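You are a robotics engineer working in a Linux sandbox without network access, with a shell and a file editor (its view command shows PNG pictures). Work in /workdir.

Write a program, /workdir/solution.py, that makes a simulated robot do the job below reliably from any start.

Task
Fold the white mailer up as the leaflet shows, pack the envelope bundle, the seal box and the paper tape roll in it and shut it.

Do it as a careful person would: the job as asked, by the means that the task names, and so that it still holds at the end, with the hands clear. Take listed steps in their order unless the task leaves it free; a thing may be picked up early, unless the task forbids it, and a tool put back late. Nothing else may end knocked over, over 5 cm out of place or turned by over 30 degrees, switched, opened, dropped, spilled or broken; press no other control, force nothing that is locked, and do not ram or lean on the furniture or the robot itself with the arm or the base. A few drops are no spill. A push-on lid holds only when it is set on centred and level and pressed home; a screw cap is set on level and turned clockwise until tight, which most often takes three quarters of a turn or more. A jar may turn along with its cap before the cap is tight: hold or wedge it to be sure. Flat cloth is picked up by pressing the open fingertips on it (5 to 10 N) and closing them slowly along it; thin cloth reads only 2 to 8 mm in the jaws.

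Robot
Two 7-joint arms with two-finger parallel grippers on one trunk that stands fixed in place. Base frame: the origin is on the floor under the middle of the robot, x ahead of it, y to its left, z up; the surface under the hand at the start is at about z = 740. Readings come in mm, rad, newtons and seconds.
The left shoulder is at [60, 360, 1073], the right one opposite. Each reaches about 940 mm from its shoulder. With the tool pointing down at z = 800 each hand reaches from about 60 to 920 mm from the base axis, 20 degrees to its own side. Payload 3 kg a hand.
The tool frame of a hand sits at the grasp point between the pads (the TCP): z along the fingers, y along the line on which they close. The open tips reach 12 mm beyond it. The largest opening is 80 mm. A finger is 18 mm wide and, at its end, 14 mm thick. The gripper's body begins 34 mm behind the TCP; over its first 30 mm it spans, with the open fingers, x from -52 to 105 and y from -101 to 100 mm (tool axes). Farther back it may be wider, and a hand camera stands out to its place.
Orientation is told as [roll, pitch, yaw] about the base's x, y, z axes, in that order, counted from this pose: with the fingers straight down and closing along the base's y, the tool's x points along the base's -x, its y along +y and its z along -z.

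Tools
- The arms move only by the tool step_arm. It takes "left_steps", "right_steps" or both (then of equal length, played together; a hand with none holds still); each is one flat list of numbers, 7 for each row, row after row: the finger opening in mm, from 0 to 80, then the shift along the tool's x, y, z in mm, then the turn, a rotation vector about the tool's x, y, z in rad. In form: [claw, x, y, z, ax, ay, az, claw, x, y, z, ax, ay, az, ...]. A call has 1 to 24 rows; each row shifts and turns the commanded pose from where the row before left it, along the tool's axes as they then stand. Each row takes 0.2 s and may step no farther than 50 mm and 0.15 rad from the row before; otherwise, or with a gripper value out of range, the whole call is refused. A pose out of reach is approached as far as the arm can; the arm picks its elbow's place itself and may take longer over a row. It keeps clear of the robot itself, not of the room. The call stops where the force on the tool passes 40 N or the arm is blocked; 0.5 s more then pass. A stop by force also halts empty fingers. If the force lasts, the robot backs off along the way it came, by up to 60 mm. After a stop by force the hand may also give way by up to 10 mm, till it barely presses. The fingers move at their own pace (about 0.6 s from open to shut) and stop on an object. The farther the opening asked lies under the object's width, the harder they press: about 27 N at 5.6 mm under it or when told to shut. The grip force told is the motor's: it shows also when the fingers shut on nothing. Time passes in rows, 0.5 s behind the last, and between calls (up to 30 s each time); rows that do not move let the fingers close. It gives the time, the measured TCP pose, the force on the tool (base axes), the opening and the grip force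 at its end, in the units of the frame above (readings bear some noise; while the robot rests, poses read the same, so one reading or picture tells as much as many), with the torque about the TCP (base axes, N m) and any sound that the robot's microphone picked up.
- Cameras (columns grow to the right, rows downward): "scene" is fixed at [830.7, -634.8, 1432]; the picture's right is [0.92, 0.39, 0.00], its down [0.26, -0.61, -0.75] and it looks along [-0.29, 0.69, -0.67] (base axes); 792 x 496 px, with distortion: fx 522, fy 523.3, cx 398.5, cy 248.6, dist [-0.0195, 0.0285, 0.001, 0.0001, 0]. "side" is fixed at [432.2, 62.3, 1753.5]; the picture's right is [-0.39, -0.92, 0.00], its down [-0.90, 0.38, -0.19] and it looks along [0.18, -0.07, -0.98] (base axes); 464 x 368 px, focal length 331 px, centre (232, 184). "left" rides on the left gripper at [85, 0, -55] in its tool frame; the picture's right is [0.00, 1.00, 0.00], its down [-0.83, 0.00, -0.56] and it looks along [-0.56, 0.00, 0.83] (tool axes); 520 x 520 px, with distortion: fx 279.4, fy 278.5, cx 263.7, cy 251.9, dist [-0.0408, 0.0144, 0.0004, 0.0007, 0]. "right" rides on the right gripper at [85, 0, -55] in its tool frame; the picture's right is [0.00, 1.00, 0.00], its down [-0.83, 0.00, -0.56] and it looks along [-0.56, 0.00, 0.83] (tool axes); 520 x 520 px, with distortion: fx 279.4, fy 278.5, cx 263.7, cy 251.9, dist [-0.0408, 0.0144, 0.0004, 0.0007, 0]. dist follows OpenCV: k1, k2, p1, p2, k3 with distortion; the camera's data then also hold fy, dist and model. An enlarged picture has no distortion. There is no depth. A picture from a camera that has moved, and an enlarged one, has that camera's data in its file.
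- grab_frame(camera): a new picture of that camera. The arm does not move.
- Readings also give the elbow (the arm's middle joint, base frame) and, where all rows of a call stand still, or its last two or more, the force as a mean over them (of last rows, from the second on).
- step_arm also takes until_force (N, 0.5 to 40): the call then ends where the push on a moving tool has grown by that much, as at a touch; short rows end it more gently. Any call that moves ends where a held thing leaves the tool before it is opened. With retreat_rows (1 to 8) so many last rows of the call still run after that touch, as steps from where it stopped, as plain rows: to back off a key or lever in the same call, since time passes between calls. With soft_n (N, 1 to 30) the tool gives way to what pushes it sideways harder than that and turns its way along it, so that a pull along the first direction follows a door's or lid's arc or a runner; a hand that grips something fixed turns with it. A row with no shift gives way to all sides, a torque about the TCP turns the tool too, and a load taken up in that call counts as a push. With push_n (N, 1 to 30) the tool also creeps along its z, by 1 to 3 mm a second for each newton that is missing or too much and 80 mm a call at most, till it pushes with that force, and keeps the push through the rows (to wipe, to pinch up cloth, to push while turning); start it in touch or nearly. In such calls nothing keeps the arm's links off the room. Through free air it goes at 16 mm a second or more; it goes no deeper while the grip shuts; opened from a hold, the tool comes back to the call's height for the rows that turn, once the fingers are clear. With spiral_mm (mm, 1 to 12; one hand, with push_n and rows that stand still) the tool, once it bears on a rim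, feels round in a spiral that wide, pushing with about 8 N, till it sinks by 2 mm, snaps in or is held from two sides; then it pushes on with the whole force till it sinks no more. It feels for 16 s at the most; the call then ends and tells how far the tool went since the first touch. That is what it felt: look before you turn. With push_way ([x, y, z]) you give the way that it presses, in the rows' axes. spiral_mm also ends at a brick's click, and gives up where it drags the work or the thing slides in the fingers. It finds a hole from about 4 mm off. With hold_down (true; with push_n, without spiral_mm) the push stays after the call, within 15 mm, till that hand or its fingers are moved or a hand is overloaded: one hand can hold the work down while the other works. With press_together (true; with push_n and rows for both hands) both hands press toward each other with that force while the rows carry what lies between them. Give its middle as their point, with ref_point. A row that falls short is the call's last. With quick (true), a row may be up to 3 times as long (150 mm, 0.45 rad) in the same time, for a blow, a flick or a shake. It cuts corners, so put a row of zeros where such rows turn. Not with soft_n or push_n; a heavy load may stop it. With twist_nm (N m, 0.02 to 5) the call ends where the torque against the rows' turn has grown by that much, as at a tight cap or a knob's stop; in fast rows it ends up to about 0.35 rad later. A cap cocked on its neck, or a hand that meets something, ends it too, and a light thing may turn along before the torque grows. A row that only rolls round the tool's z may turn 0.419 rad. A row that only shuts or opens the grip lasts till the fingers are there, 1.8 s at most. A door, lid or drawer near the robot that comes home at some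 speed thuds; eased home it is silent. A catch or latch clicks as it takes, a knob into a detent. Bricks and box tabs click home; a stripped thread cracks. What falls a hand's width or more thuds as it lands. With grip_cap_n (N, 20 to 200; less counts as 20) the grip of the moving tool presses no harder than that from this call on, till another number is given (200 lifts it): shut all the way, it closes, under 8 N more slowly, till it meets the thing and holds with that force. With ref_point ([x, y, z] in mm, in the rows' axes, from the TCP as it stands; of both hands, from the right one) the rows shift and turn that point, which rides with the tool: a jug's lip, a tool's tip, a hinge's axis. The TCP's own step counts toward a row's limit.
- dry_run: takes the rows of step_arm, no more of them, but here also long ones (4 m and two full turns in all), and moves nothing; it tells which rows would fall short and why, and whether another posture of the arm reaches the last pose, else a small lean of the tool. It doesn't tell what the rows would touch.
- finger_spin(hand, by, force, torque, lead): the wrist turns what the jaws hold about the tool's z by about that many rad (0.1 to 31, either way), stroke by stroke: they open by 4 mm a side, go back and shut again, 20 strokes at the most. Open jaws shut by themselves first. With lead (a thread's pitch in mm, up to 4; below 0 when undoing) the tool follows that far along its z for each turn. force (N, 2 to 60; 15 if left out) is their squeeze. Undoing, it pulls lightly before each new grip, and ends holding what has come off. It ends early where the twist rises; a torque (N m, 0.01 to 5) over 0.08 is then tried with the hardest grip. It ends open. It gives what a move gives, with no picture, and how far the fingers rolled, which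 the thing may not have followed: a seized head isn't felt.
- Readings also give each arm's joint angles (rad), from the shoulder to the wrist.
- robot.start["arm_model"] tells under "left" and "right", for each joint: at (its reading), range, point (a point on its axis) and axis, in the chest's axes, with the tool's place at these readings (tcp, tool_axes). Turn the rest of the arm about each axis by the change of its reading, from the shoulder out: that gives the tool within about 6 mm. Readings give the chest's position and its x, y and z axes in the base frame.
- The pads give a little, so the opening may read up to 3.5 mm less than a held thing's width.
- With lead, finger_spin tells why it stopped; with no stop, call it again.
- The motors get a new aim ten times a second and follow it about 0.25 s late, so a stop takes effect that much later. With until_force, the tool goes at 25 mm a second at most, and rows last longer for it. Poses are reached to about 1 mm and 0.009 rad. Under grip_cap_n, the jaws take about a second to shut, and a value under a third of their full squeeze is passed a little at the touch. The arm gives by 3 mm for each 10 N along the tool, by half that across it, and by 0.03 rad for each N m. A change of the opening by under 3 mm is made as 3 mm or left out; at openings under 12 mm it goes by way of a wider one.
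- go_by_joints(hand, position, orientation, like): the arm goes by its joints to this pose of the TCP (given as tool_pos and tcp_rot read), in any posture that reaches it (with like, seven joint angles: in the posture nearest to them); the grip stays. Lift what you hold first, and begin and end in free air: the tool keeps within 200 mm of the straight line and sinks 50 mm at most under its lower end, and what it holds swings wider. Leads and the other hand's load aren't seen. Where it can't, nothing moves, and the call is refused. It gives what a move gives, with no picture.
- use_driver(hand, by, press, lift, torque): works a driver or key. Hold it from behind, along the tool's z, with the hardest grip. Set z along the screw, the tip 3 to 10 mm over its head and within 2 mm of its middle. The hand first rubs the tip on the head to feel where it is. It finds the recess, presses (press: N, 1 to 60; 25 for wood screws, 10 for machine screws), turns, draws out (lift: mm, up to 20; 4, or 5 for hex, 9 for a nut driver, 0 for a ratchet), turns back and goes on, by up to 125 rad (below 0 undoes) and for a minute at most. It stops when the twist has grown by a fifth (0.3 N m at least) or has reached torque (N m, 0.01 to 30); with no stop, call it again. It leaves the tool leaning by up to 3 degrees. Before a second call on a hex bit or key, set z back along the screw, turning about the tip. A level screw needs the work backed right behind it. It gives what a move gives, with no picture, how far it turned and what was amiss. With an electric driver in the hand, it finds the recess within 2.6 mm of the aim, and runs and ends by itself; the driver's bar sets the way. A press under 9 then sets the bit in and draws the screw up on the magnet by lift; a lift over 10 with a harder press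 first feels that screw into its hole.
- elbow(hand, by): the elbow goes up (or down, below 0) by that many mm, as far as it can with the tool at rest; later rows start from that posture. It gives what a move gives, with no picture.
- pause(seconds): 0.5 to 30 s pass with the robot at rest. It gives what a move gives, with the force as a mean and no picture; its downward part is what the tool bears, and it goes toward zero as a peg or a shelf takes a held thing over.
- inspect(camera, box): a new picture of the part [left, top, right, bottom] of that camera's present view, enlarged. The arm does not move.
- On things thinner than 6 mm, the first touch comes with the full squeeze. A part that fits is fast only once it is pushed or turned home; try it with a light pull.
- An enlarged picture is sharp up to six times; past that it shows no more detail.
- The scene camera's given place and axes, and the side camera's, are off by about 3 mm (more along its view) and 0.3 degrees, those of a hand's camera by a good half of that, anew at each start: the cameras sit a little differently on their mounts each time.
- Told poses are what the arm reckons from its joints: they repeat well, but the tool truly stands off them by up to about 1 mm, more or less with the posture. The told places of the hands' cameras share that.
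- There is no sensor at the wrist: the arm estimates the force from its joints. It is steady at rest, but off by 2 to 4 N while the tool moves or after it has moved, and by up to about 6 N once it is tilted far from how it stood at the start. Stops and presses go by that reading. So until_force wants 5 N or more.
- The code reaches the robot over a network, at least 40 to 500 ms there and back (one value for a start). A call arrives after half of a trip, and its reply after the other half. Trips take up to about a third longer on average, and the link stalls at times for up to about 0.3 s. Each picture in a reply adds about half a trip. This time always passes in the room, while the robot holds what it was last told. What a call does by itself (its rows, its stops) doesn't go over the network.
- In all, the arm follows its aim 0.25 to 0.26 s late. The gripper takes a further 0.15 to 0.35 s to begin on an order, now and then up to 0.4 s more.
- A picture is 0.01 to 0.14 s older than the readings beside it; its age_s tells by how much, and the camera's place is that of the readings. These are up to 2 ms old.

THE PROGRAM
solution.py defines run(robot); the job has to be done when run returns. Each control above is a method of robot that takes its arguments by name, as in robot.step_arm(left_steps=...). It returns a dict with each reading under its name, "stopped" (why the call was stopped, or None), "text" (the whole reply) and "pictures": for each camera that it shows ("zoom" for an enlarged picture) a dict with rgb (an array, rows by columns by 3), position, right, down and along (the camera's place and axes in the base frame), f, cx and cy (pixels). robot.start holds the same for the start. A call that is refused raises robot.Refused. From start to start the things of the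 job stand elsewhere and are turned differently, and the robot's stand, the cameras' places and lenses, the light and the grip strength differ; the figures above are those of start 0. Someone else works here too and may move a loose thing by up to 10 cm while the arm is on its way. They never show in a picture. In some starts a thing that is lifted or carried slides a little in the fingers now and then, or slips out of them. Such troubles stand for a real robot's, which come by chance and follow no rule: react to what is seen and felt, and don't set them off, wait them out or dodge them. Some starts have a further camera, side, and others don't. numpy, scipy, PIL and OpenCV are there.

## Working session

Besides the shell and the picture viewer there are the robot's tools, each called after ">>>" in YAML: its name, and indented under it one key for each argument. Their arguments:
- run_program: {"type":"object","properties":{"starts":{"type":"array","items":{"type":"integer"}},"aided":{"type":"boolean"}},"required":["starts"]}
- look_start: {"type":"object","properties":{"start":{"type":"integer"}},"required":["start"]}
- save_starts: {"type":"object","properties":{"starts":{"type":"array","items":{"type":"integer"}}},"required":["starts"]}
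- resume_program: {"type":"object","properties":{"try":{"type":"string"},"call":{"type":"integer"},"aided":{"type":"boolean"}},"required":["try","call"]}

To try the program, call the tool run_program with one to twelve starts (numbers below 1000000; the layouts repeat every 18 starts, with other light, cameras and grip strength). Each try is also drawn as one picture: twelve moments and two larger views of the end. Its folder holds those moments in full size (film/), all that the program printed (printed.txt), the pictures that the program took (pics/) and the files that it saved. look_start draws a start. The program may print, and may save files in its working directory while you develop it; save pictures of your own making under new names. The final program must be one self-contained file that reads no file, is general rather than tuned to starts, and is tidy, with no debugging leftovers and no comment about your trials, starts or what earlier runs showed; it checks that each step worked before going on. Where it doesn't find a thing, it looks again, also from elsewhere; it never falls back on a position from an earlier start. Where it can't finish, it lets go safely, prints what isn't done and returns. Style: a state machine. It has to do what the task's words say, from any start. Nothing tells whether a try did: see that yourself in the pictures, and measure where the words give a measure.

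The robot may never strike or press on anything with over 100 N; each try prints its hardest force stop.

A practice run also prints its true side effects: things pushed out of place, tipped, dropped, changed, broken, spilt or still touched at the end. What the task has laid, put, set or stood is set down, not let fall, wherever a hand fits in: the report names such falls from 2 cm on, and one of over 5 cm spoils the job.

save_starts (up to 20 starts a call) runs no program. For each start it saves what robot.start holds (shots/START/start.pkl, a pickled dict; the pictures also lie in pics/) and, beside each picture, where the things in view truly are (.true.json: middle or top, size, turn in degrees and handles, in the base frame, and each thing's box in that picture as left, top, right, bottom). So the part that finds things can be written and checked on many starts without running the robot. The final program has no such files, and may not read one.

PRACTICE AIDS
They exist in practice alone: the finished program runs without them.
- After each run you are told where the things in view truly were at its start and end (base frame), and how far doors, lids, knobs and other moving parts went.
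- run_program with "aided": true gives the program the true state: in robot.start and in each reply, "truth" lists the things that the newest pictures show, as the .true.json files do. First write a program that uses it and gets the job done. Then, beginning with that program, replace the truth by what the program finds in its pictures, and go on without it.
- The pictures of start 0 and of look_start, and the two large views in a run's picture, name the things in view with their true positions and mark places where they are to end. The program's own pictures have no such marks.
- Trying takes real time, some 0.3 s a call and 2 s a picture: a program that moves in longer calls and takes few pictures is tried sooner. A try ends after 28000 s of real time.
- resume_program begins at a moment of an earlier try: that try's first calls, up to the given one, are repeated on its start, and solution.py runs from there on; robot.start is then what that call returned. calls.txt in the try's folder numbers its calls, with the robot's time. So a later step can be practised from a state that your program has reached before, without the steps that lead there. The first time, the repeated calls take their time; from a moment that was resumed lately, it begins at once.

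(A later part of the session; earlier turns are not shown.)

```bash
cd /workdir && cat src/c_eyes.py
```

```text
# ---------------------------------------------------------------- seeing

CAMERA = vec(85, 0, -55)                                    # the hand camera's place and axes in the tool frame
CAMERA_AXES = np.array([[0, 1, 0], [-cos(34), 0, -sin(34)], [-sin(34), 0, cos(34)]]).T
CELL = 2.0                                                  # the map of the table: its cell size and corner
MAP_CORNER = vec(200, -720)
MAP_POINTS = np.stack([*np.meshgrid(np.arange(200, 1000, CELL), np.arange(-720, 600, CELL), indexing='ij'),
                       np.full((400, 660), TABLE)], -1)
SURE, STILL_THERE = 0.45, 0.3                               # shares of the mailer's edges that have to be found


def dot(a, b):
    return np.sum(a * b, -1)


def ramp(value, zero, one):
    return np.clip((value - zero) / (one - zero), 0, 1)


def map_at(chart, points):
    cells = np.round((points[..., :2] - MAP_CORNER) / CELL).astype(int)
    return chart[np.clip(cells[..., 0], 0, chart.shape[0] - 1), np.clip(cells[..., 1], 0, chart.shape[1] - 1)]


def map_of(outlines):
    """The cells of the map that these outlines cover."""
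    chart = np.zeros(MAP_POINTS.shape[:2], np.uint8)
    for outline in outlines:
        cv2.fillPoly(chart, [np.round((outline[:, :2] - MAP_CORNER) / CELL)[:, ::-1].astype(np.int32)], 1)
    return chart > 0


def distance_to(chart):
    return cv2.distanceTransform((~chart).astype(np.uint8), cv2.DIST_L2, 5).clip(0, 500) * CELL


def hand_boxes(opening, own):
    """Boxes round the parts of a hand (tool frame); a hand's own camera only sees its fingers and palm."""
    half = opening / 2
    boxes = [((-13, half - 3, -12), (13, half + 20, 15)), ((-13, half - 3, -38), (13, half + 30, -6))]
    boxes += [((x0, -y1, z0), (x1, -y0, z1)) for (x0, y0, z0), (x1, y1, z1) in boxes] + [((-24, -105, -60), (24, 105, -30))]
    if not own:
        boxes += [((-36, -105, -116), (36, 105, -50)), ((-56, -26, -90), (112, 26, -44)), ((-60, -60, -330), (60, 60, -110))]
    return np.array(boxes)


class View:
    """A picture from a hand's camera, with its colours counted in multiples of the table's green."""

    def __init__(self, picture, hand, hands, green):
        self.picture, self.hand, self.hands = picture, hand, hands
        self.colours = (cv2.GaussianBlur(picture['rgb'].astype(np.float32), (0, 0), 0.7) + 6) / (green + 6).astype(np.float32)
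        self.mount(np.zeros(6))

    def mount(self, error):
        """Correct the camera's told place by its mounting error: a shift (mm) and a turn (degrees) in tool axes."""
        R = self.hands[self.hand].R
        told = np.column_stack([self.picture[name] for name in ('right', 'down', 'along')])
        self.eye, self.axes = self.picture['position'] + R @ error[:3], rot(R @ error[3:], 1) @ told

    def pixels(self, points):
        local, picture = (points - self.eye) @ self.axes, self.picture
        x, y = (local[..., i] / np.maximum(local[..., 2], 1) for i in (0, 1))
        k1, k2, p1, p2, k3 = picture.get('dist', np.zeros(5))
        r2 = np.minimum(x * x + y * y, 4)
        gain = 1 + r2 * (k1 + r2 * (k2 + r2 * k3))
        x, y = x * gain + 2 * p1 * x * y + p2 * (r2 + 2 * x * x), y * gain + p1 * (r2 + 2 * y * y) + 2 * p2 * x * y
        return picture['cx'] + picture['f'] * x, picture['cy'] + picture.get('fy', picture['f']) * y

    def sample(self, points):
        """The colours at a two-dimensional array of points."""
        x, y = (np.float32(part - 0.5) for part in self.pixels(points))
        return cv2.remap(self.colours, x, y, cv2.INTER_LINEAR, borderMode=cv2.BORDER_REPLICATE)

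    def shows(self, points):
        """Which points lie in the picture with no hand in front of them."""
        x, y = self.pixels(points)
        rows, columns = self.colours.shape[:2]
        clear = (x > 3) & (x < columns - 3) & (y > 3) & (y < rows - 3)
        for hand, pose in self.hands.items():
            start, rays = (self.eye - pose.p) @ pose.R, (points - self.eye) @ pose.R + 1e-9
            for low, high in hand_boxes(pose.opening, hand == self.hand):
                a, b = (low - start) / rays, (high - start) / rays
                enter, leave = np.minimum(a, b).max(-1), np.maximum(a, b).min(-1)
                clear &= (enter > leave) | (enter > 1) | (leave < 0)
        return clear

    def on_plane(self, points, height=TABLE):
        """Where the rays through these points meet a level plane."""
        rays = points - self.eye
        return self.eye + rays * ((height - self.eye[2]) / np.minimum(rays[..., 2:], -1e-3))


def tint(colours):
    """Red and blue against green, as logarithms: the table has (0, 0) in any light."""
    logs = np.log(colours)
    return logs[..., 0] - logs[..., 1], logs[..., 2] - logs[..., 1]


def greenness(colours):
    return ramp(np.hypot(*tint(colours)), 0.2, 0.1) * ramp(colours[..., 1], 0.25, 0.4)


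def whiteness(colours):
    red, blue = tint(colours)
    return ramp(np.hypot(red - 0.27, blue - 0.13), 0.16, 0.08) * ramp(colours[..., 1], 0.6, 0.9)


def table_green(rgb):
    red, green, blue = rgb.reshape(-1, 3).T.astype(float)
    greenish = (green > 1.17 * red) & (green > 1.02 * blue) & (green > 45)
    return np.median(rgb.reshape(-1, 3)[greenish], 0) if greenish.mean() > 0.03 else None


# Found edges of one view: the numbers of their samples, and in the camera's axes the normals of the planes of sight
# in which they lie. `lift` says which face of the card makes the edge. `hits` and `tried` count the samples found
# and looked for, with those that fall on one spot of the picture counted once.
Edges = namedtuple('Edges', 'view samples planes lift hits tried')


def find_edges(view, mailer, bare, reach):
    """Look within `reach` of the model for its outline against the bare table and for brown cuts against white."""
    place, outward, normal = mailer.edges()
    rays = unit(place - view.eye)
    across = unit(np.cross(rays, np.cross(outward, normal)))
    flanks = place + across * vec(3, -3)[:, None, None]
    on_card = np.isfinite(mailer.first_hit(view.eye, flanks))
    shown = view.shows(flanks).all(0) & (mailer.first_hit(view.eye, place + outward * 0.7) > 0.985)
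    on_table = ~on_card & map_at(bare, view.on_plane(flanks))
    cuts = np.flatnonzero(shown & ~on_table.any(0) & EDGE_CUT & (dot(outward, rays) < -0.35))
    flank, outline = np.nonzero(on_table & shown)
    samples = np.concatenate([outline, cuts])
    if not len(samples):
        return Edges(view, samples, np.zeros((0, 3)), np.zeros(0), 0, 0)
    across = across[samples] * np.concatenate([1 - 2 * flank, np.ones(len(cuts))])[:, None]
    is_outline = np.arange(len(samples)) < len(outline)
    lift = is_outline * np.sign(dot(normal[samples], across)) * CARD / 2
    middle = place[samples] + normal[samples] * lift[:, None]

    step, wide = 0.5, 5
    offsets = np.arange(-round(reach / step) - wide - 1, round(reach / step) + wide + 2) * step
    colours = view.sample(middle[:, None] + across[:, None] * offsets[:, None])

    def beside(values, by):
        return values[:, wide + by:values.shape[1] - wide + by]

    pale, blue = colours[..., 0] - colours[..., 1], colours[..., 2]
    falling = (beside(pale, -2) - beside(pale, 2)) / 0.14 * beside(greenness(colours), wide)
    valley = (1 - beside(blue, 0) / np.minimum(beside(blue, -wide), beside(blue, wide))) / 0.14
    strength = np.where(is_outline[:, None], falling, valley)
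    best = 1 + np.argmax(strength[:, 1:-1], 1)
    before, peak, after = (strength[np.arange(len(best)), best + by] for by in (-1, 0, 1))
    found = (peak > 1) & (peak >= before) & (peak >= after)
    offset = offsets[wide + best] + step / 2 * (after - before) / np.maximum(2 * peak - before - after, 1e-6)
    sight = unit(middle + across * offset[:, None] - view.eye)
    planes = unit(across - sight * dot(across, sight)[:, None]) @ view.axes
    spots = rays[samples] * np.linalg.norm(mailer.origin + EZ * 40 - view.eye)
    weights = 1 / np.maximum(0, 1 - cdist(spots, spots) / 6).sum(1)
    return Edges(view, samples[found], planes[found], lift[found], weights[found].sum(), weights.sum())


def edge_gaps(mailer, found):
    """How far (mm) the model's edges lie from the found ones."""
    place, _, normal = mailer.edges()
    return np.concatenate([dot((place[e.samples] + normal[e.samples] * e.lift[:, None] - e.view.eye) @ e.view.axes, e.planes)
                           for e in found])


def support(views, mailer, bare, reach=2.5):
    """How well the pictures bear the model out: a score, and the share of its edges that are found."""
    found = [find_edges(view, mailer, bare, reach) for view in views]
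    hits, tried = sum(e.hits for e in found), sum(e.tried for e in found)
    return 1.5 * hits - 0.5 * tried, hits / max(tried, 1)


def fit(views, mailer, bare, slack, reaches=(6, 3, 2)):
    """Refine the mailer's place and the folds named in `slack` (name -> likely error in degrees)."""
    def model(x):
        return Mailer(*x[:3], mailer.folds | dict(zip(slack, x[3:])))

    guess = vec(*mailer.origin[:2], mailer.yaw, *[mailer.folds[name] for name in slack])
    spread, x = vec(30, 30, 15, *slack.values()), guess
    for reach in reaches:
        found = [find_edges(view, model(x), bare, reach) for view in views]
        x = least_squares(lambda x: np.concatenate([edge_gaps(model(x), found), (x - guess) / spread]), x,
                          loss='cauchy', f_scale=reach / 3, ftol=1e-4, max_nfev=12).x
    return model(x)


def best_of(views, mailers, bare):
    """The mailer that the pictures bear out best; the first one, if they show no difference."""
    return mailers[np.argmax([support(views, mailer, bare)[0] + 1.5 * (i == 0) for i, mailer in enumerate(mailers)])]


def track(views, mailer, bare, before):
    """Measure the mailer. It should be about as given; `before` has the earlier angles of the folds just worked."""
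    slack = {name: 25 if name in before else 3 for name, angle in mailer.folds.items() if name in before or angle}
    expected, mailer = mailer.folds, fit(views, mailer, bare, slack, (10, 6, 3))
    if sum(abs(expected[name] - angle) > 30 for name, angle in before.items()) > 1:
        partly = [mailer.folded({name: angle + (expected[name] - angle) * share for name, angle in before.items()})
                  for share in np.linspace(0, 1, 41)]
        mailer = fit(views, best_of(views, [mailer, *partly], bare), bare, slack, (6, 3))
    for name, angle in before.items():
        if name.endswith(('rim', 'inner wall')):        # white on white once they are rolled in
            continue
        lever = {'back wall': 220, 'lid': 160}.get(name, 130 if 'outer' in name else 60)
        angles = np.arange(min(angle, expected[name]) - 20, max(angle, expected[name]) + 25, np.degrees(4 / lever))
        mailer = best_of(views, [mailer] + [mailer.folded({name: angle}) for angle in angles], bare)
    return fit(views, mailer, bare, slack, (3, 2))


def stamp(polygons, cell, half):
    image = np.zeros((2 * half + 1, 2 * half + 1), np.uint8)
    for polygon in polygons:
        cv2.fillPoly(image, [np.round((polygon[:, 1::-1] / cell + half) * 16).astype(np.int32)], 1, shift=4)
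    return image


def ringed(shape, cells):
    """A pattern for matching: +1 on the shape, -1 on a ring round it."""
    wide = cv2.dilate(shape, cv2.getStructuringElement(cv2.MORPH_ELLIPSE, (2 * cells + 1, 2 * cells + 1)))
    return 2 * np.float32(shape) - wide


def level_grid(middle, cell, half):
    steps = np.arange(-half, half + 1) * cell
    return middle + np.stack([*np.meshgrid(steps, steps, indexing='ij'), np.zeros((len(steps), len(steps)))], -1)


def locate(views, mailer, radius, turns):
    """Search the table within `radius` of the mailer's supposed place for its white shape, turned by each of `turns`."""
    cell, half, free = 4.0, 80, int(radius / 4)
    grid = level_grid(mailer.origin, cell, half + free)
    seen = [np.float32((whiteness(colours) - greenness(colours)) * view.shows(grid))
            for view in views for colours in [view.sample(grid)]]
    best = -np.inf, None
    for turn in turns:
        turned = mailer.at(Frame(*mailer.origin[:2], wrap(mailer.yaw + turn)))
        match = sum(cv2.matchTemplate(image, ringed(stamp([view.on_plane(outline) - mailer.origin for outline in turned.outlines()],
                                                          cell, half), 5), cv2.TM_CCORR) for view, image in zip(views, seen))
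        if match.max() > best[0]:
            shift = (vec(*np.unravel_index(match.argmax(), match.shape)) - free) * cell
            best = match.max(), turned.at(Frame(*(mailer.origin[:2] + shift), turned.yaw))
    return best[1]


def likeness(thing, colours):
    red, blue = tint(colours)
    if thing.colour == 'red':
        return ramp(red, 0.5, 0.7) * ramp(blue, -0.3, -0.15)
    if thing.colour == 'blue':
        return ramp(blue - red, 0.2, 0.35) * ramp(red, 0.15, 0.05)
    return ramp(red - blue, 0.3, 0.38) * ramp(red, 0.75, 0.65) * ramp(colours[..., 1], 0.35, 0.5)


def find_thing(view, thing, near, radius, base=0.0):
    """The frame of a thing that lies `base` over the table within `radius` of `near`, and how well it matches (to 1)."""
    cell = 1.0 if radius < 50 else 2.0
    half, free = int(76 / cell), int(radius / cell)
    middle = vec(*near[:2], TABLE + base + thing.height)
    grid = level_grid(middle, cell, half + free)
    seen = np.float32(likeness(thing, view.sample(grid)) * view.shows(grid))
    yaws = np.arange(0, 180, 2 if cell == 1 else 10) if thing.colour != 'blue' else [0]
    matches = []
    for yaw in yaws:
        top, mark = (vec(*outline) @ rot(EZ, yaw)[:, :2].T for outline in (thing.outline, thing.mark))
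        foot = view.on_plane(top + middle - EZ * thing.height, middle[2]) - middle
        shape = stamp([cv2.convexHull(np.float32(np.vstack([top, foot])[:, :2]))[:, 0]], cell, half)
        pattern = ringed(shape, int(6 / cell)) - 2 * stamp([mark], cell, half)
        matches.append(cv2.matchTemplate(seen, pattern, cv2.TM_CCORR) / np.sum(pattern > 0))
    matches = np.array(matches)
    weights = np.maximum(matches - matches.max() + 0.02, 0)
    turn, row, column = np.nonzero(weights)
    peak = np.unravel_index(matches.argmax(), matches.shape)
    offsets = np.column_stack([(row - peak[1]) * cell, (column - peak[2]) * cell, wrap(2 * (np.take(yaws, turn) - yaws[peak[0]])) / 2])
    mean = np.average(offsets, 0, weights[turn, row, column] * (np.abs(offsets) < 15).all(1))
    x, y = middle[:2] + (vec(*peak[1:]) - free) * cell + mean[:2]
    return Frame(x, y, yaws[peak[0]] + mean[2]), matches.max()


def spot_thing(views, thing, near, radius, base=0.0):
    """The best find in these views, or None."""
    finds = []
    for view in views:
        place, match = find_thing(view, thing, near, radius, base)
        if match > 0.2:
            finds.append(find_thing(view, thing, place.origin, 20, base))
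    place, match = max(finds, key=lambda find: find[1], default=(None, 0))
    return place if match > 0.58 else None


class Eyes:
    """Takes the hands' pictures and knows how their cameras are mounted."""

    def __init__(self, arms):
        self.arms = arms
        self.errors = {hand: np.zeros(6) for hand in HANDS}
        self.green = {hand: vec(88, 117, 98) for hand in HANDS}

    @staticmethod
    def viewpoint(target, heading, slant, distance):
        """From `distance` off toward `heading`, `slant` from straight above, with the target clear of the fingers."""
        R = attitude(heading, slant - 20)
        eye = target + distance * vec(sin(slant) * cos(heading), sin(slant) * sin(heading), cos(slant))
        return Pose(eye - R @ CAMERA, R, 80)

    def snap(self, hand, points=None):
        """A picture, enlarged round `points` if there are any."""
        if points is None:
            picture = self.arms.call('grab_frame', camera=hand)['pictures'][hand]
        else:
            pose, lens = self.arms.measured(hand), self.arms.robot.start['pictures'][hand]
            local = ((points - pose.p) @ pose.R - CAMERA) @ CAMERA_AXES
            pixels = local[:, :2] / np.maximum(local[:, 2:], 1) * lens['f'] + (lens['cx'], lens['cy'])
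            size = vec(*lens['rgb'].shape[1::-1])
            corners = np.clip(pixels.min(0) - 30, 0, size - 90), np.clip(pixels.max(0) + 30, 90, size)
            picture = self.arms.call('inspect', camera=hand, box=[int(c) for c in np.concatenate(corners)])['pictures']['zoom']
        green = table_green(picture['rgb'])
        self.green[hand] = self.green[hand] if green is None else green
        view = View(picture, hand, {name: self.arms.measured(name) for name in HANDS}, self.green[hand])
        view.mount(self.errors[hand])
        return view

    def calibrate(self, views, blank, bare):
        """Views of the flat blank from several headings show how each camera sits on its hand."""
        def gaps(x, found):
            self.errors = dict(zip(HANDS, x[3:].reshape(2, 6)))
            for view in views:
                view.mount(self.errors[view.hand])
            return np.concatenate([edge_gaps(blank.at(Frame(*x[:3])), found), x[3:] / np.tile(np.repeat([4, 0.4], 3), 2)])

        x = vec(*blank.origin[:2], blank.yaw, *self.errors['left'], *self.errors['right'])
        for reach in (6, 3, 2):
            found = [find_edges(view, blank.at(Frame(*x[:3])), bare, reach) for view in views]
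            x = least_squares(gaps, x, args=(found,), loss='soft_l1', f_scale=0.6, ftol=1e-5).x
            gaps(x, found)
        return blank.at(Frame(*x[:3]))
```

```bash
cd /workdir && cat src/d_ops.py
```

```text
# ---------------------------------------------------------------- hand work on the mailer
# Poses are given in the mailer's frame: origin in the middle of its floor, v toward the lid.
# Headings: FRONT and BACK are -v and +v; a side is +1 or -1 along u.

FRONT, BACK = -90, 90
LEAD = (-HALF, 0, TIP)      # the fingertips' lower edge that faces away from the camera
HEEL = (HALF, 0, TIP)       # the one on the camera's side


def side_heading(side):
    return 0 if side > 0 else 180


def in_corner(box, corner, gap, z=0.0):
    """Shut fingertips in the inside corner between an ear and a side."""
    R = attitude(180)
    clear = [HALF * abs(axis @ R[:, 0]) + FINGER * abs(axis @ R[:, 1]) + gap for axis in box.R.T[:2]]
    return Pose(box.place((corner[0] * (EAR_TIP + clear[0]), corner[1] * (SIDE_HALF + clear[1]), z + TIP)), R, 0)


def about_pivot(pivot, yaw):
    return Frame(*(pivot - rot(EZ, yaw) @ PIVOT)[:2], yaw)


def slide_way(box, goal, step, turn):
    """The blank goes straight to where it has room, and turns there."""
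    start, end, by = box.place(PIVOT), goal.place(PIVOT), wrap(goal.yaw - box.yaw)
    return ([about_pivot(pivot, box.yaw) for pivot in np.linspace(start, end, 2 + int(np.linalg.norm(end - start) / step))]
            + [about_pivot(end, box.yaw + angle) for angle in np.linspace(0, by, 2 + int(abs(by) / turn))])


def floor_hold(box, v, heading, lean):
    return box.pose((0, v, CARD + 4), attitude(heading, lean), 80, HEEL)


def side_hold(box, side):
    return box.pose((side * 180, 0, CARD + 4), attitude(side_heading(side), 18), 70, HEEL)


def wall_pinch(box, grip, opening, wall=89.0, over=0.0):
    """Astride the front wall at `grip`, a pair of u and the hand's lean away from the middle."""
    u, lean = grip
    tilt = rot(EX, 90 - wall)
    point = vec(u, -HALF_DEPTH, CARD / 2) + tilt @ vec(0, 0, 45 + over)
    return box.pose(point, tilt @ attitude(side_heading(u), lean), opening)


def end_grip(side):
    return side * 54, 20


def middle_grip(side):
    return side * 40, -12


def flap_push(box, u, way, length, angle, lean, lap=0.0, deep=11.0):
    """Behind a flap that is hinged on the floor's front (way -1) or back (+1) edge and stands at `angle`."""
    R = attitude(way * BACK, lean)
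    along, outer = vec(0, way * cos(angle), sin(angle)), vec(0, way * sin(angle), -cos(angle))
    edge = vec(u, way * HALF_DEPTH, 0) + CARD / 2 * (EZ + outer) + (length - lap) * along
    return box.pose(edge + deep * (R[:, 2] if angle + lean < 90 else -along), R, 6, LEAD)


def side_push(box, side, u, v, z, opening, roll=0.0, pad=False):
    """The inner finger's lower edge (its pad's, with `pad`) at this place, the jaws closing along u."""
    part = (0, side * (opening / 2 + (0 if pad else FINGER)), TIP)
    return box.pose((side * u, v, z), attitude(FRONT, 0, -side * roll), opening, part)


def ear_push(box, side, u, v, z, yaw, lean):
    return box.pose((side * u, v, z), attitude(FRONT + side * yaw, lean), 80, (0, side * (40 + FINGER / 2), TIP))


def on_tuck(lid, tuck, reach, off=0.0):
    """v and z of a point `reach` along the tuck and `off` outside it; the lid's angle counts from upright."""
    return (vec(HALF_DEPTH, BACK_HEIGHT + CARD / 2) + LID * vec(-sin(lid), cos(lid))
            + reach * vec(-sin(lid + tuck), cos(lid + tuck)) + off * vec(cos(lid + tuck), sin(lid + tuck)))


def lid_grip(box, side, place, roll, opening, ahead=0.0, tip=0.0):
    """The hand rolled toward the front; `place` is where its point `ahead` of the jaws' middle goes."""
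    return box.pose((0, *place), attitude(side_heading(side), 0, side * roll), opening, (0, side * ahead, tip))


# The way of the inner fingertip round an ear's crease: u, v, z, yaw and lean of the hand.
FRONT_EAR_WAY = [(112, -84, 36, 0, 0), (113, -62, 36, 0, 0), (112, -46, 36, 0, 0), (108, -33, 36, 0, 0),
                 (99, -24, 36, 0, 0), (86, -20, 36, 0, 0), (72, -20, 36, 0, 0), (61, -24, 36, 0, 0),
                 (56, -27, 36, 0, 0)]
BACK_EAR_WAY = [(124, 84, 35, 62, 37), (121, 70, 35, 60, 37), (118, 57, 37, 50, 35), (116, 44, 37, 35, 35),
                (110, 31, 38, 18, 34), (99, 22, 39, 5, 32), (84, 18, 39, 0, 31), (68, 19, 39, 0, 30),
                (58, 25, 39, 0, 30), (54, 28, 39, 0, 30)]


class Folder:
    """The movements that fold the mailer. Each is told where the mailer lies."""

    def __init__(self, arms, confirm):
        self.arms = arms
        self.confirm = confirm      # checks with the hands that have come close that the mailer is still there

    def feel_table(self, hand, pose):
        """`pose` has the fingertips on the nominal table; returns how much higher the real one is."""
        self.arms.move(hand, pose.shifted(EZ * 6), step=20)
        touched = self.arms.touch(hand, -EZ, 14)
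        if touched is None or abs(touched.p[2] - pose.p[2]) > 5:
            raise Trouble('the table is not where it should be')
        return touched.p[2] - pose.p[2]

    # Sliding the flat blank: a fingertip in each of two opposite inside corners of its outline.

    def slide(self, box, goal, corners):
        arms = self.arms
        arms.travel({hand: in_corner(box, corners[hand], 7, 25) for hand in HANDS}, 120)
        self.confirm(box, HANDS)
        level = {hand: self.feel_table(hand, in_corner(box, corners[hand], 7)) + 0.5 for hand in HANDS}

        def both(frames, gap, up=0.0):
            return {hand: [in_corner(f, corners[hand], gap, level[hand] + up) for f in frames] for hand in HANDS}

        arms.together(both([box], 7))
        arms.together(both([box], 0.8), step=2)
        arms.together(both(slide_way(box, goal, 8, 3), 0.8))
        arms.together(both([goal], 5), step=3)
        arms.together(both([goal], 5, 40))

    # A flat flap is started by friction: a fingertip presses on its cut edge and carries it up a little.

    def start_flap(self, hand, at, length, lap, top=32):
        """`at(distance from the hinge, height)` gives the pose. Leaves the fingertip on the table, before the edge."""
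        level = self.feel_table(hand, at(length + 9, 0)) + 0.2

        def arc(angle, lap):
            return at((length - lap) * cos(angle), level + (length - lap) * sin(angle))

        self.arms.move(hand, arc(0, -9), arc(0, lap(0)), step=4)
        self.arms.move(hand, *[arc(angle, lap(angle)) for angle in np.linspace(0, top, 13)[1:]])
        self.arms.move(hand, arc(top, -12), arc(top / 2, -16), arc(2, -14), step=15)
        return level

    def come_to(self, box, holder, hold, hand, pose, height):
        self.arms.travel({holder: hold.shifted(EZ * 25), hand: pose}, height)
        self.confirm(box, HANDS)
        self.arms.move(holder, hold, step=15)

    def start_lid(self, box, holder, hand):
        def at(distance, height):
            return box.pose((0, HALF_DEPTH + distance, height), attitude(BACK), 30, LEAD)

        self.come_to(box, holder, floor_hold(box, -10, FRONT, 0), hand, at(LID_CHAIN + 9, 25), 120)
        self.arms.press(holder)
        self.start_flap(hand, at, LID_CHAIN, lambda angle: 6)
        self.arms.lift_off(holder)

    def start_front(self, box, holder, hand, side):
        def at(distance, height):
            return box.pose((side * 36, -HALF_DEPTH - distance, height), attitude(FRONT), 6, LEAD)

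        self.come_to(box, holder, floor_hold(box, 32, BACK, 12), hand, at(FRONT_HEIGHT + 9, 25), 120)
        self.arms.press(holder)
        self.start_flap(hand, at, FRONT_HEIGHT, lambda angle: 5.5, 45)
        self.arms.lift_off(holder)

    def raise_back(self, box, holder, hand, side):
        """Carry the lid over by its tuck, then crease the back wall far beyond upright so that it stays up."""
        arms, u = self.arms, side * 30

        def tuck(angle):
            lean, lap = np.interp(angle, (25, 70), (0, 38)), np.interp(angle, (3, 25, 60), (4, 3.5, 2))
            return flap_push(box, u, 1, LID_CHAIN, angle, lean, lap, 10)

        def wall(angle):
            return flap_push(box, u, 1, BACK_HEIGHT, angle, np.interp(angle, (92, 130), (38, 28)))

        def behind(v, z, lean=38):
            return box.pose((u, v, z), attitude(BACK, lean), 6, LEAD)

        outside = behind(HALF_DEPTH + LID_CHAIN + 11, 0, 0)
        self.come_to(box, holder, side_hold(box, side), hand, outside.shifted(EZ * 25), 120)
        level = self.feel_table(hand, outside) + 0.5
        arms.press(holder)
        arms.move(hand, outside.shifted(EZ * level), behind(HALF_DEPTH + LID_CHAIN - 4, level, 0), step=4)
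        arms.move(hand, *map(tuck, np.linspace(4, 135, 46)))
        arms.wait(2)
        arms.move(hand, *map(tuck, np.linspace(130, 62, 10)), behind(150, 58), behind(85, 55))
        arms.move(hand, wall(92), step=8)
        arms.move(hand, *map(wall, np.linspace(95, 135, 8)), *map(wall, np.linspace(137, 156, 12)))
        arms.wait(12)
        arms.move(hand, *map(wall, np.linspace(150, 92, 8)), behind(130, 55), behind(200, 70, 20))
        arms.lift_off(holder)

    def raise_front(self, box, holder, hand, side):
        arms, u = self.arms, side * 36

        def wall(angle):
            lean = np.interp(angle, (40, 90, 130), (0, 22, 33))
            return flap_push(box, u, -1, FRONT_HEIGHT, angle, lean, np.interp(angle, (16, 55), (4, 0)))

        outside = box.pose((u, -HALF_DEPTH - FRONT_HEIGHT - 11, 0), attitude(FRONT), 6, LEAD)
        self.come_to(box, holder, side_hold(box, side), hand, outside.shifted(EZ * 25), 250)
        level = self.feel_table(hand, outside) + 0.5
        arms.press(holder)
        arms.move(hand, outside.shifted(EZ * level), wall(16), step=4)
        arms.move(hand, *map(wall, np.linspace(19, 135, 27)), *map(wall, np.linspace(137, 146, 8)))
        arms.wait(12)
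        arms.move(hand, *map(wall, np.linspace(140, 65, 8)))
        arms.lift_off(holder)

    def pinch_front(self, box, hand, grip):
        """Hold the mailer by its front wall. The hand's body also keeps the lid from nodding forward."""
        arms = self.arms
        arms.travel({hand: wall_pinch(box, grip, 50, 76, 50)})
        self.confirm(box, [hand])
        arms.move(hand, wall_pinch(box, grip, 50, 76), wall_pinch(box, grip, 20), step=15, turn=0.06)
        arms.grip(hand, 0)
        if not 1 < arms.measured(hand).opening < 5:
            raise Trouble('the front wall is not between the fingers')

    def let_go_front(self, box, hand, grip):
        self.arms.grip(hand, 50)
        self.arms.move(hand, wall_pinch(box, grip, 50, 76), wall_pinch(box, grip, 50, 76, 50), turn=0.08)

    def carry(self, box, goal, hand, grip):
        frames = [box.toward(goal, share) for share in np.linspace(0, 1, 20)]
        self.arms.move(hand, *[wall_pinch(f, grip, 0).shifted(EZ * 2) for f in frames], wall_pinch(goal, grip, 0))

    def fold_ear(self, box, hand, side, way):
        """Crease an ear far inward, so that it springs back to a right angle."""
        poses = [ear_push(box, side, *point) for point in way]
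        if way is BACK_EAR_WAY:
            approach = [ear_push(box, side, 165, v, *way[0][2:]) for v in (20, way[0][1])]
        else:
            approach = [poses[0].shifted(EZ * 45)]
        self.arms.travel({hand: approach[0]}, 130)
        self.arms.move(hand, *approach, poses[0], step=20)
        self.arms.move(hand, *poses, step=9, turn=0.12)
        self.arms.wait(3)
        self.arms.move(hand, *poses[:3:-1], poses[4].shifted(box.R @ vec(0, -12 * (way is BACK_EAR_WAY), 45)), step=14)

    def start_side(self, box, hand, side):
        def at(distance, height):
            return side_push(box, side, HALF_LENGTH + distance, -34, height, 0)

        self.arms.travel({hand: at(SIDE_CHAIN + 9, 25)}, 130)
        return self.start_flap(hand, at, SIDE_CHAIN, lambda angle: 5 + angle / 10)

    def roll_side(self, box, hand, side, level):
        """Carry the side up by its tab and over the ears, until both its walls lie between the jaws."""
        arms = self.arms

        def at(u, z, opening=0, roll=0.0, pad=False):
            return side_push(box, side, u, -9, z, opening, roll, pad)

        def rising(angle):
            radius = np.interp(angle, (0, 90), (132, 126))
            return at(HALF_LENGTH + radius * cos(angle), max(level, radius * sin(angle) - 9), np.interp(angle, (45, 65), (0, 80)))

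        def over(angle):
            radius = np.interp(angle, (90, 180), (53, 50))
            u = np.interp(angle, (90, 180), (84, 77)) + radius * cos(angle)
            return at(u, 65 + radius * sin(angle), 80, np.interp(angle, (110, 170), (0, 15)))

        arms.move(hand, at(231, level + 0.5), step=20)
        arms.move(hand, at(216, level + 0.5), step=4)
        arms.move(hand, *map(rising, [*range(5, 46, 5), *np.linspace(47.5, 65, 8), *range(70, 91, 5)]))
        arms.move(hand, *map(over, range(95, 166, 5)))
        arms.move(hand, self.inner_wall(box, side, 178, 80), step=4)
        arms.move(hand, *[self.inner_wall(box, side, 180, opening) for opening in (72, 64, 56)],
                  *[self.inner_wall(box, side, angle) for angle in range(180, 271, 5)])

    def lock_side(self, box, hand, side):
        """Squeeze the double wall, then press its rim with the palm so that the tab enters its slot."""
        arms = self.arms

        def astride(z, opening, roll=1.5):
            return box.pose((side * 80.2, -9, z), attitude(FRONT, 0, -side * roll), opening)

        clicks = arms.clicks
        for z in (46, 49, 52):
            arms.move(hand, astride(z, 13), astride(z, 6), astride(z, 6))
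            if arms.measured(hand).opening < 12:
                break
        else:
            raise Trouble('the inner wall does not come upright')
        arms.move(hand, astride(z, 12))
        for roll in (1.5, 3.5, 0):
            # Squeezed, the tab is over its slot; the hand slips down as the jaws ease off.
            arms.move(hand, astride(35, 12, roll), astride(35, 6, roll), astride(35, 6, roll), step=4)
            arms.move(hand, astride(28, 6, roll), astride(28, 12, roll), astride(25, 12, roll), step=2.5)
            if arms.clicks > clicks:
                break
        arms.move(hand, astride(38, 12), *[astride(38, 60)] * 3)
        return arms.clicks > clicks

    def leave_side(self, box, hand, side):
        self.arms.move(hand, box.pose((side * 80, -20, 105), attitude(FRONT), 60))

    @staticmethod
    def inner_wall(box, side, angle, opening=None):
        """The inner finger on the inner wall, which points at `angle`; the outer one on the outer wall."""
        radius = np.interp(angle, (235, 270), (39, 30))     # rising, the finger helps the tab over the floor
        u = INNER + radius * cos(angle) - CARD / 2 * abs(sin(angle))
        z = RIM + radius * sin(angle) + CARD / 2 * abs(cos(angle))
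        roll = np.interp(angle, (180, 235), (15, 0))
        return side_push(box, side, u, -9, z, opening or (85.2 - u) / cos(roll), roll, True)

    def fold_wing(self, box, hand, side):
        """From the side: sweep the wing round with one finger and squeeze it flat against the lid."""
        arms, R = self.arms, attitude(side_heading(side), 70)

        def at(u, v, opening, pad=True):
            return box.pose((side * u, v, 122), R, opening, (-HALF, side * (opening / 2 + (0 if pad else FINGER)), TIP))

        def on_wing(angle):
            radius = 38 if angle < 90 else np.interp(angle, (90, 168), (24.5, 28))
            u = WING_HINGE + radius * cos(angle) + CARD / 2 * sin(angle)
            v = 51 - radius * sin(angle) + CARD / 2 * cos(angle)
            return at(u, v, 34 if angle < 90 else np.interp(angle, (90, 115, 150), (60.5, 54.5, 53)) - v, angle >= 90)

        outside = at(150, 68, 34, False)
        arms.travel({hand: outside}, 150)
        arms.move(hand, on_wing(-22), step=15)
        arms.move(hand, *map(on_wing, range(-12, 169, 6)), on_wing(168))
        arms.wait(3)
        arms.move(hand, *map(on_wing, range(156, 100, -12)), at(66, 22, 45), at(110, 22, 45), step=15)

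    # The tuck and the lid are worked with the jaws closing along v and the camera away from the holder.

    def hold_rim(self, box, hand, side):
        """Two fingertips on the outer edge of a finished side, clear of the lid's way."""
        pose = box.pose((side * 78, 0, RIM + CARD / 2 + 7), attitude(side_heading(side), 40), 60, LEAD)
        self.arms.travel({hand: pose.shifted(EZ * 25)}, 130)
        self.confirm(box, [hand])
        self.arms.move(hand, pose, step=15)
        self.arms.press(hand, 14)

    def bend_tuck(self, box, hand, side, lid):
        """Pinch the tuck and tip it forward."""
        def pinched(lid, tuck, opening, reach=36.0):
            return lid_grip(box, side, on_tuck(lid, tuck, reach), lid + tuck, opening)

        arms = self.arms
        arms.travel({hand: pinched(lid, 0, 70, 80)}, 260)
        arms.move(hand, pinched(lid, 0, 70), step=20)
        arms.grip(hand, 0)
        if not 1 < arms.measured(hand).opening < 5:
            raise Trouble('the tuck is not between the fingers')
        arms.move(hand, *[pinched(lid + (-47 - lid) * share, 107 * share, 0) for share in np.linspace(0, 1, 20)])
        arms.wait(4)
        arms.move(hand, *[pinched(-47 + 47 * share, 107 - 47 * share, 0) for share in np.linspace(0, 1, 10)])
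        arms.move(hand, *[pinched(0, 60, 70)] * 3, pinched(0, 60, 70, 90))

    def shut_lid(self, box, hand, side, lid, tuck):
        """Press the tuck round with one finger, take tuck and lid between the jaws and lead them down."""
        arms = self.arms

        def vee(lid, tuck, roll, slack=0.0):
            point = on_tuck(lid, tuck, 33, CARD / 2)
            span = ((vec(HALF_DEPTH, RIM) - point) @ vec(cos(lid), sin(lid)) + CARD / 2) / cos(lid - roll)
            opening = min(80, span + slack)
            return lid_grip(box, side, point, roll, opening, opening / 2, TIP)

        def through(*stations, count=8):
            return [vee(*point) for a, b in zip(stations, stations[1:]) for point in np.linspace(a, b, count + 1)[1:]]

        arms.travel({hand: vee(lid, tuck - 35, -25, 80).shifted(EZ * 20)}, 250)
        arms.move(hand, vee(lid, tuck - 20, -25, 80), step=15)
        arms.move(hand, *through((lid, tuck - 20, -25, 80), (lid, 90, -25, 40), (12, 110, -15, 12)))
        arms.move(hand, *through((12, 110, -15, 12), (25, 119, -5, 0)))
        arms.move(hand, *through((25, 119, -5, 0), (55, 117, 20, 0)))
        arms.move(hand, *through((55, 117, 20, 0), (66, 111, 20, 0)))

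        def on_lid(lid, roll, opening):
            return lid_grip(box, side, on_tuck(lid, 0, -33, CARD / 2), roll, opening, -opening / 2, TIP)

        arms.move(hand, *[on_lid(66 + 3 * share, 20 - 20 * share, 45 + 15 * share) for share in np.linspace(0, 1, 12)])
        arms.move(hand, *[on_lid(angle, 0, 60) for angle in np.linspace(70, 92, 12)])
        arms.wait(3)
        arms.move(hand, on_lid(92, 0, 60).shifted(EZ * 60), step=10)


# How a thing is held: `frame` lies at its middle with the jaws closing along u, `reach` ahead of the fingers' heels.
Grasp = namedtuple('Grasp', 'frame width reach')


def grasp_pose(frame, v, height, opening):
    """The fingers' heels at `v`, holding a thing whose bottom is `height` over the table."""
    return frame.pose((0, v, height + 7.5), attitude(FRONT, 8), opening, HEEL)


class Packer:
    """The movements that carry the small things."""

    def __init__(self, arms):
        self.arms = arms

    def hover(self, hand, grasp):
        self.arms.travel({hand: grasp_pose(grasp.frame, -grasp.reach, 55, 80)}, 120)

    def pick(self, hand, grasp):
        arms, opening = self.arms, min(80, grasp.width + 26)

        def at(height, opening):
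            return grasp_pose(grasp.frame, -grasp.reach, height, opening)

        arms.move(hand, at(55, opening), at(20, opening), step=20)
        stop, _ = arms.play({hand: [at(0, opening)]}, step=5, until_force=9)
        if stop:
            raise Trouble('a finger came down on something')
        arms.grip(hand, 0)
        arms.move(hand, at(28, 0), step=15)
        self.check(hand, grasp)

    def check(self, hand, grasp):
        if abs(self.arms.measured(hand).opening - grasp.width) > 6:
            raise Trouble('the jaws do not hold the thing')

    def lower(self, hand):
        """Straight down till the thing or the hand rests on something."""
        pose = self.arms.aim[hand]
        self.arms.play({hand: [pose.shifted(EZ * (TABLE + 20 - pose.p[2]))]}, step=5, until_force=9)

    def put_down(self, hand, grasp, frame):
        arms, opening = self.arms, min(80, grasp.width + 20)
        arms.travel({hand: grasp_pose(frame, -grasp.reach, 28, 0)}, 45)
        self.check(hand, grasp)
        arms.play({hand: [grasp_pose(frame, -grasp.reach, 0, 0)]}, step=5, until_force=9)
        arms.grip(hand, opening)
        arms.move(hand, grasp_pose(frame, -grasp.reach, 50, opening), step=25)

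    def bring(self, hand, grasp, box, side):
        """Low over the table, wide round the wings, to the mailer's side."""
        arms = self.arms
        u, v, _ = box.local(arms.aim[hand].p)
        if v > -20 and side * u < 250:
            arms.move(hand, arms.aim[hand].shifted(box.R[:, 0] * (side * 250 - u)), step=25)
        arms.travel({hand: grasp_pose(box, -22, 28, 0).shifted(box.R[:, 0] * side * 250)}, 45)
        arms.move(hand, grasp_pose(box, -22, 28, 0).shifted(box.R[:, 0] * side * 140), step=25)
        self.check(hand, grasp)

    def lay(self, hand, grasp, box, side, height):
        """Over the rim in front of the lid, and down onto what is packed so far, or till the palm meets the rims."""
        arms, opening = self.arms, grasp.width + 10
        v = min(4.5 - grasp.reach, -5 - 0.22 * max(0, height - 15))
        over = min(v, 1 - grasp.reach)
        arms.move(hand, *[grasp_pose(box, over, z, 0).shifted(box.R[:, 0] * side * u) for u, z in ((135, 28), (125, 74), (0, 74))], step=25)
        self.check(hand, grasp)
        arms.play({hand: [grasp_pose(box, v, 64, 0), grasp_pose(box, v, max(height + 1, 15), 0)]}, step=5, until_force=9)
        arms.grip(hand, opening)
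        arms.move(hand, grasp_pose(box, -15, 85, opening), step=25)
```

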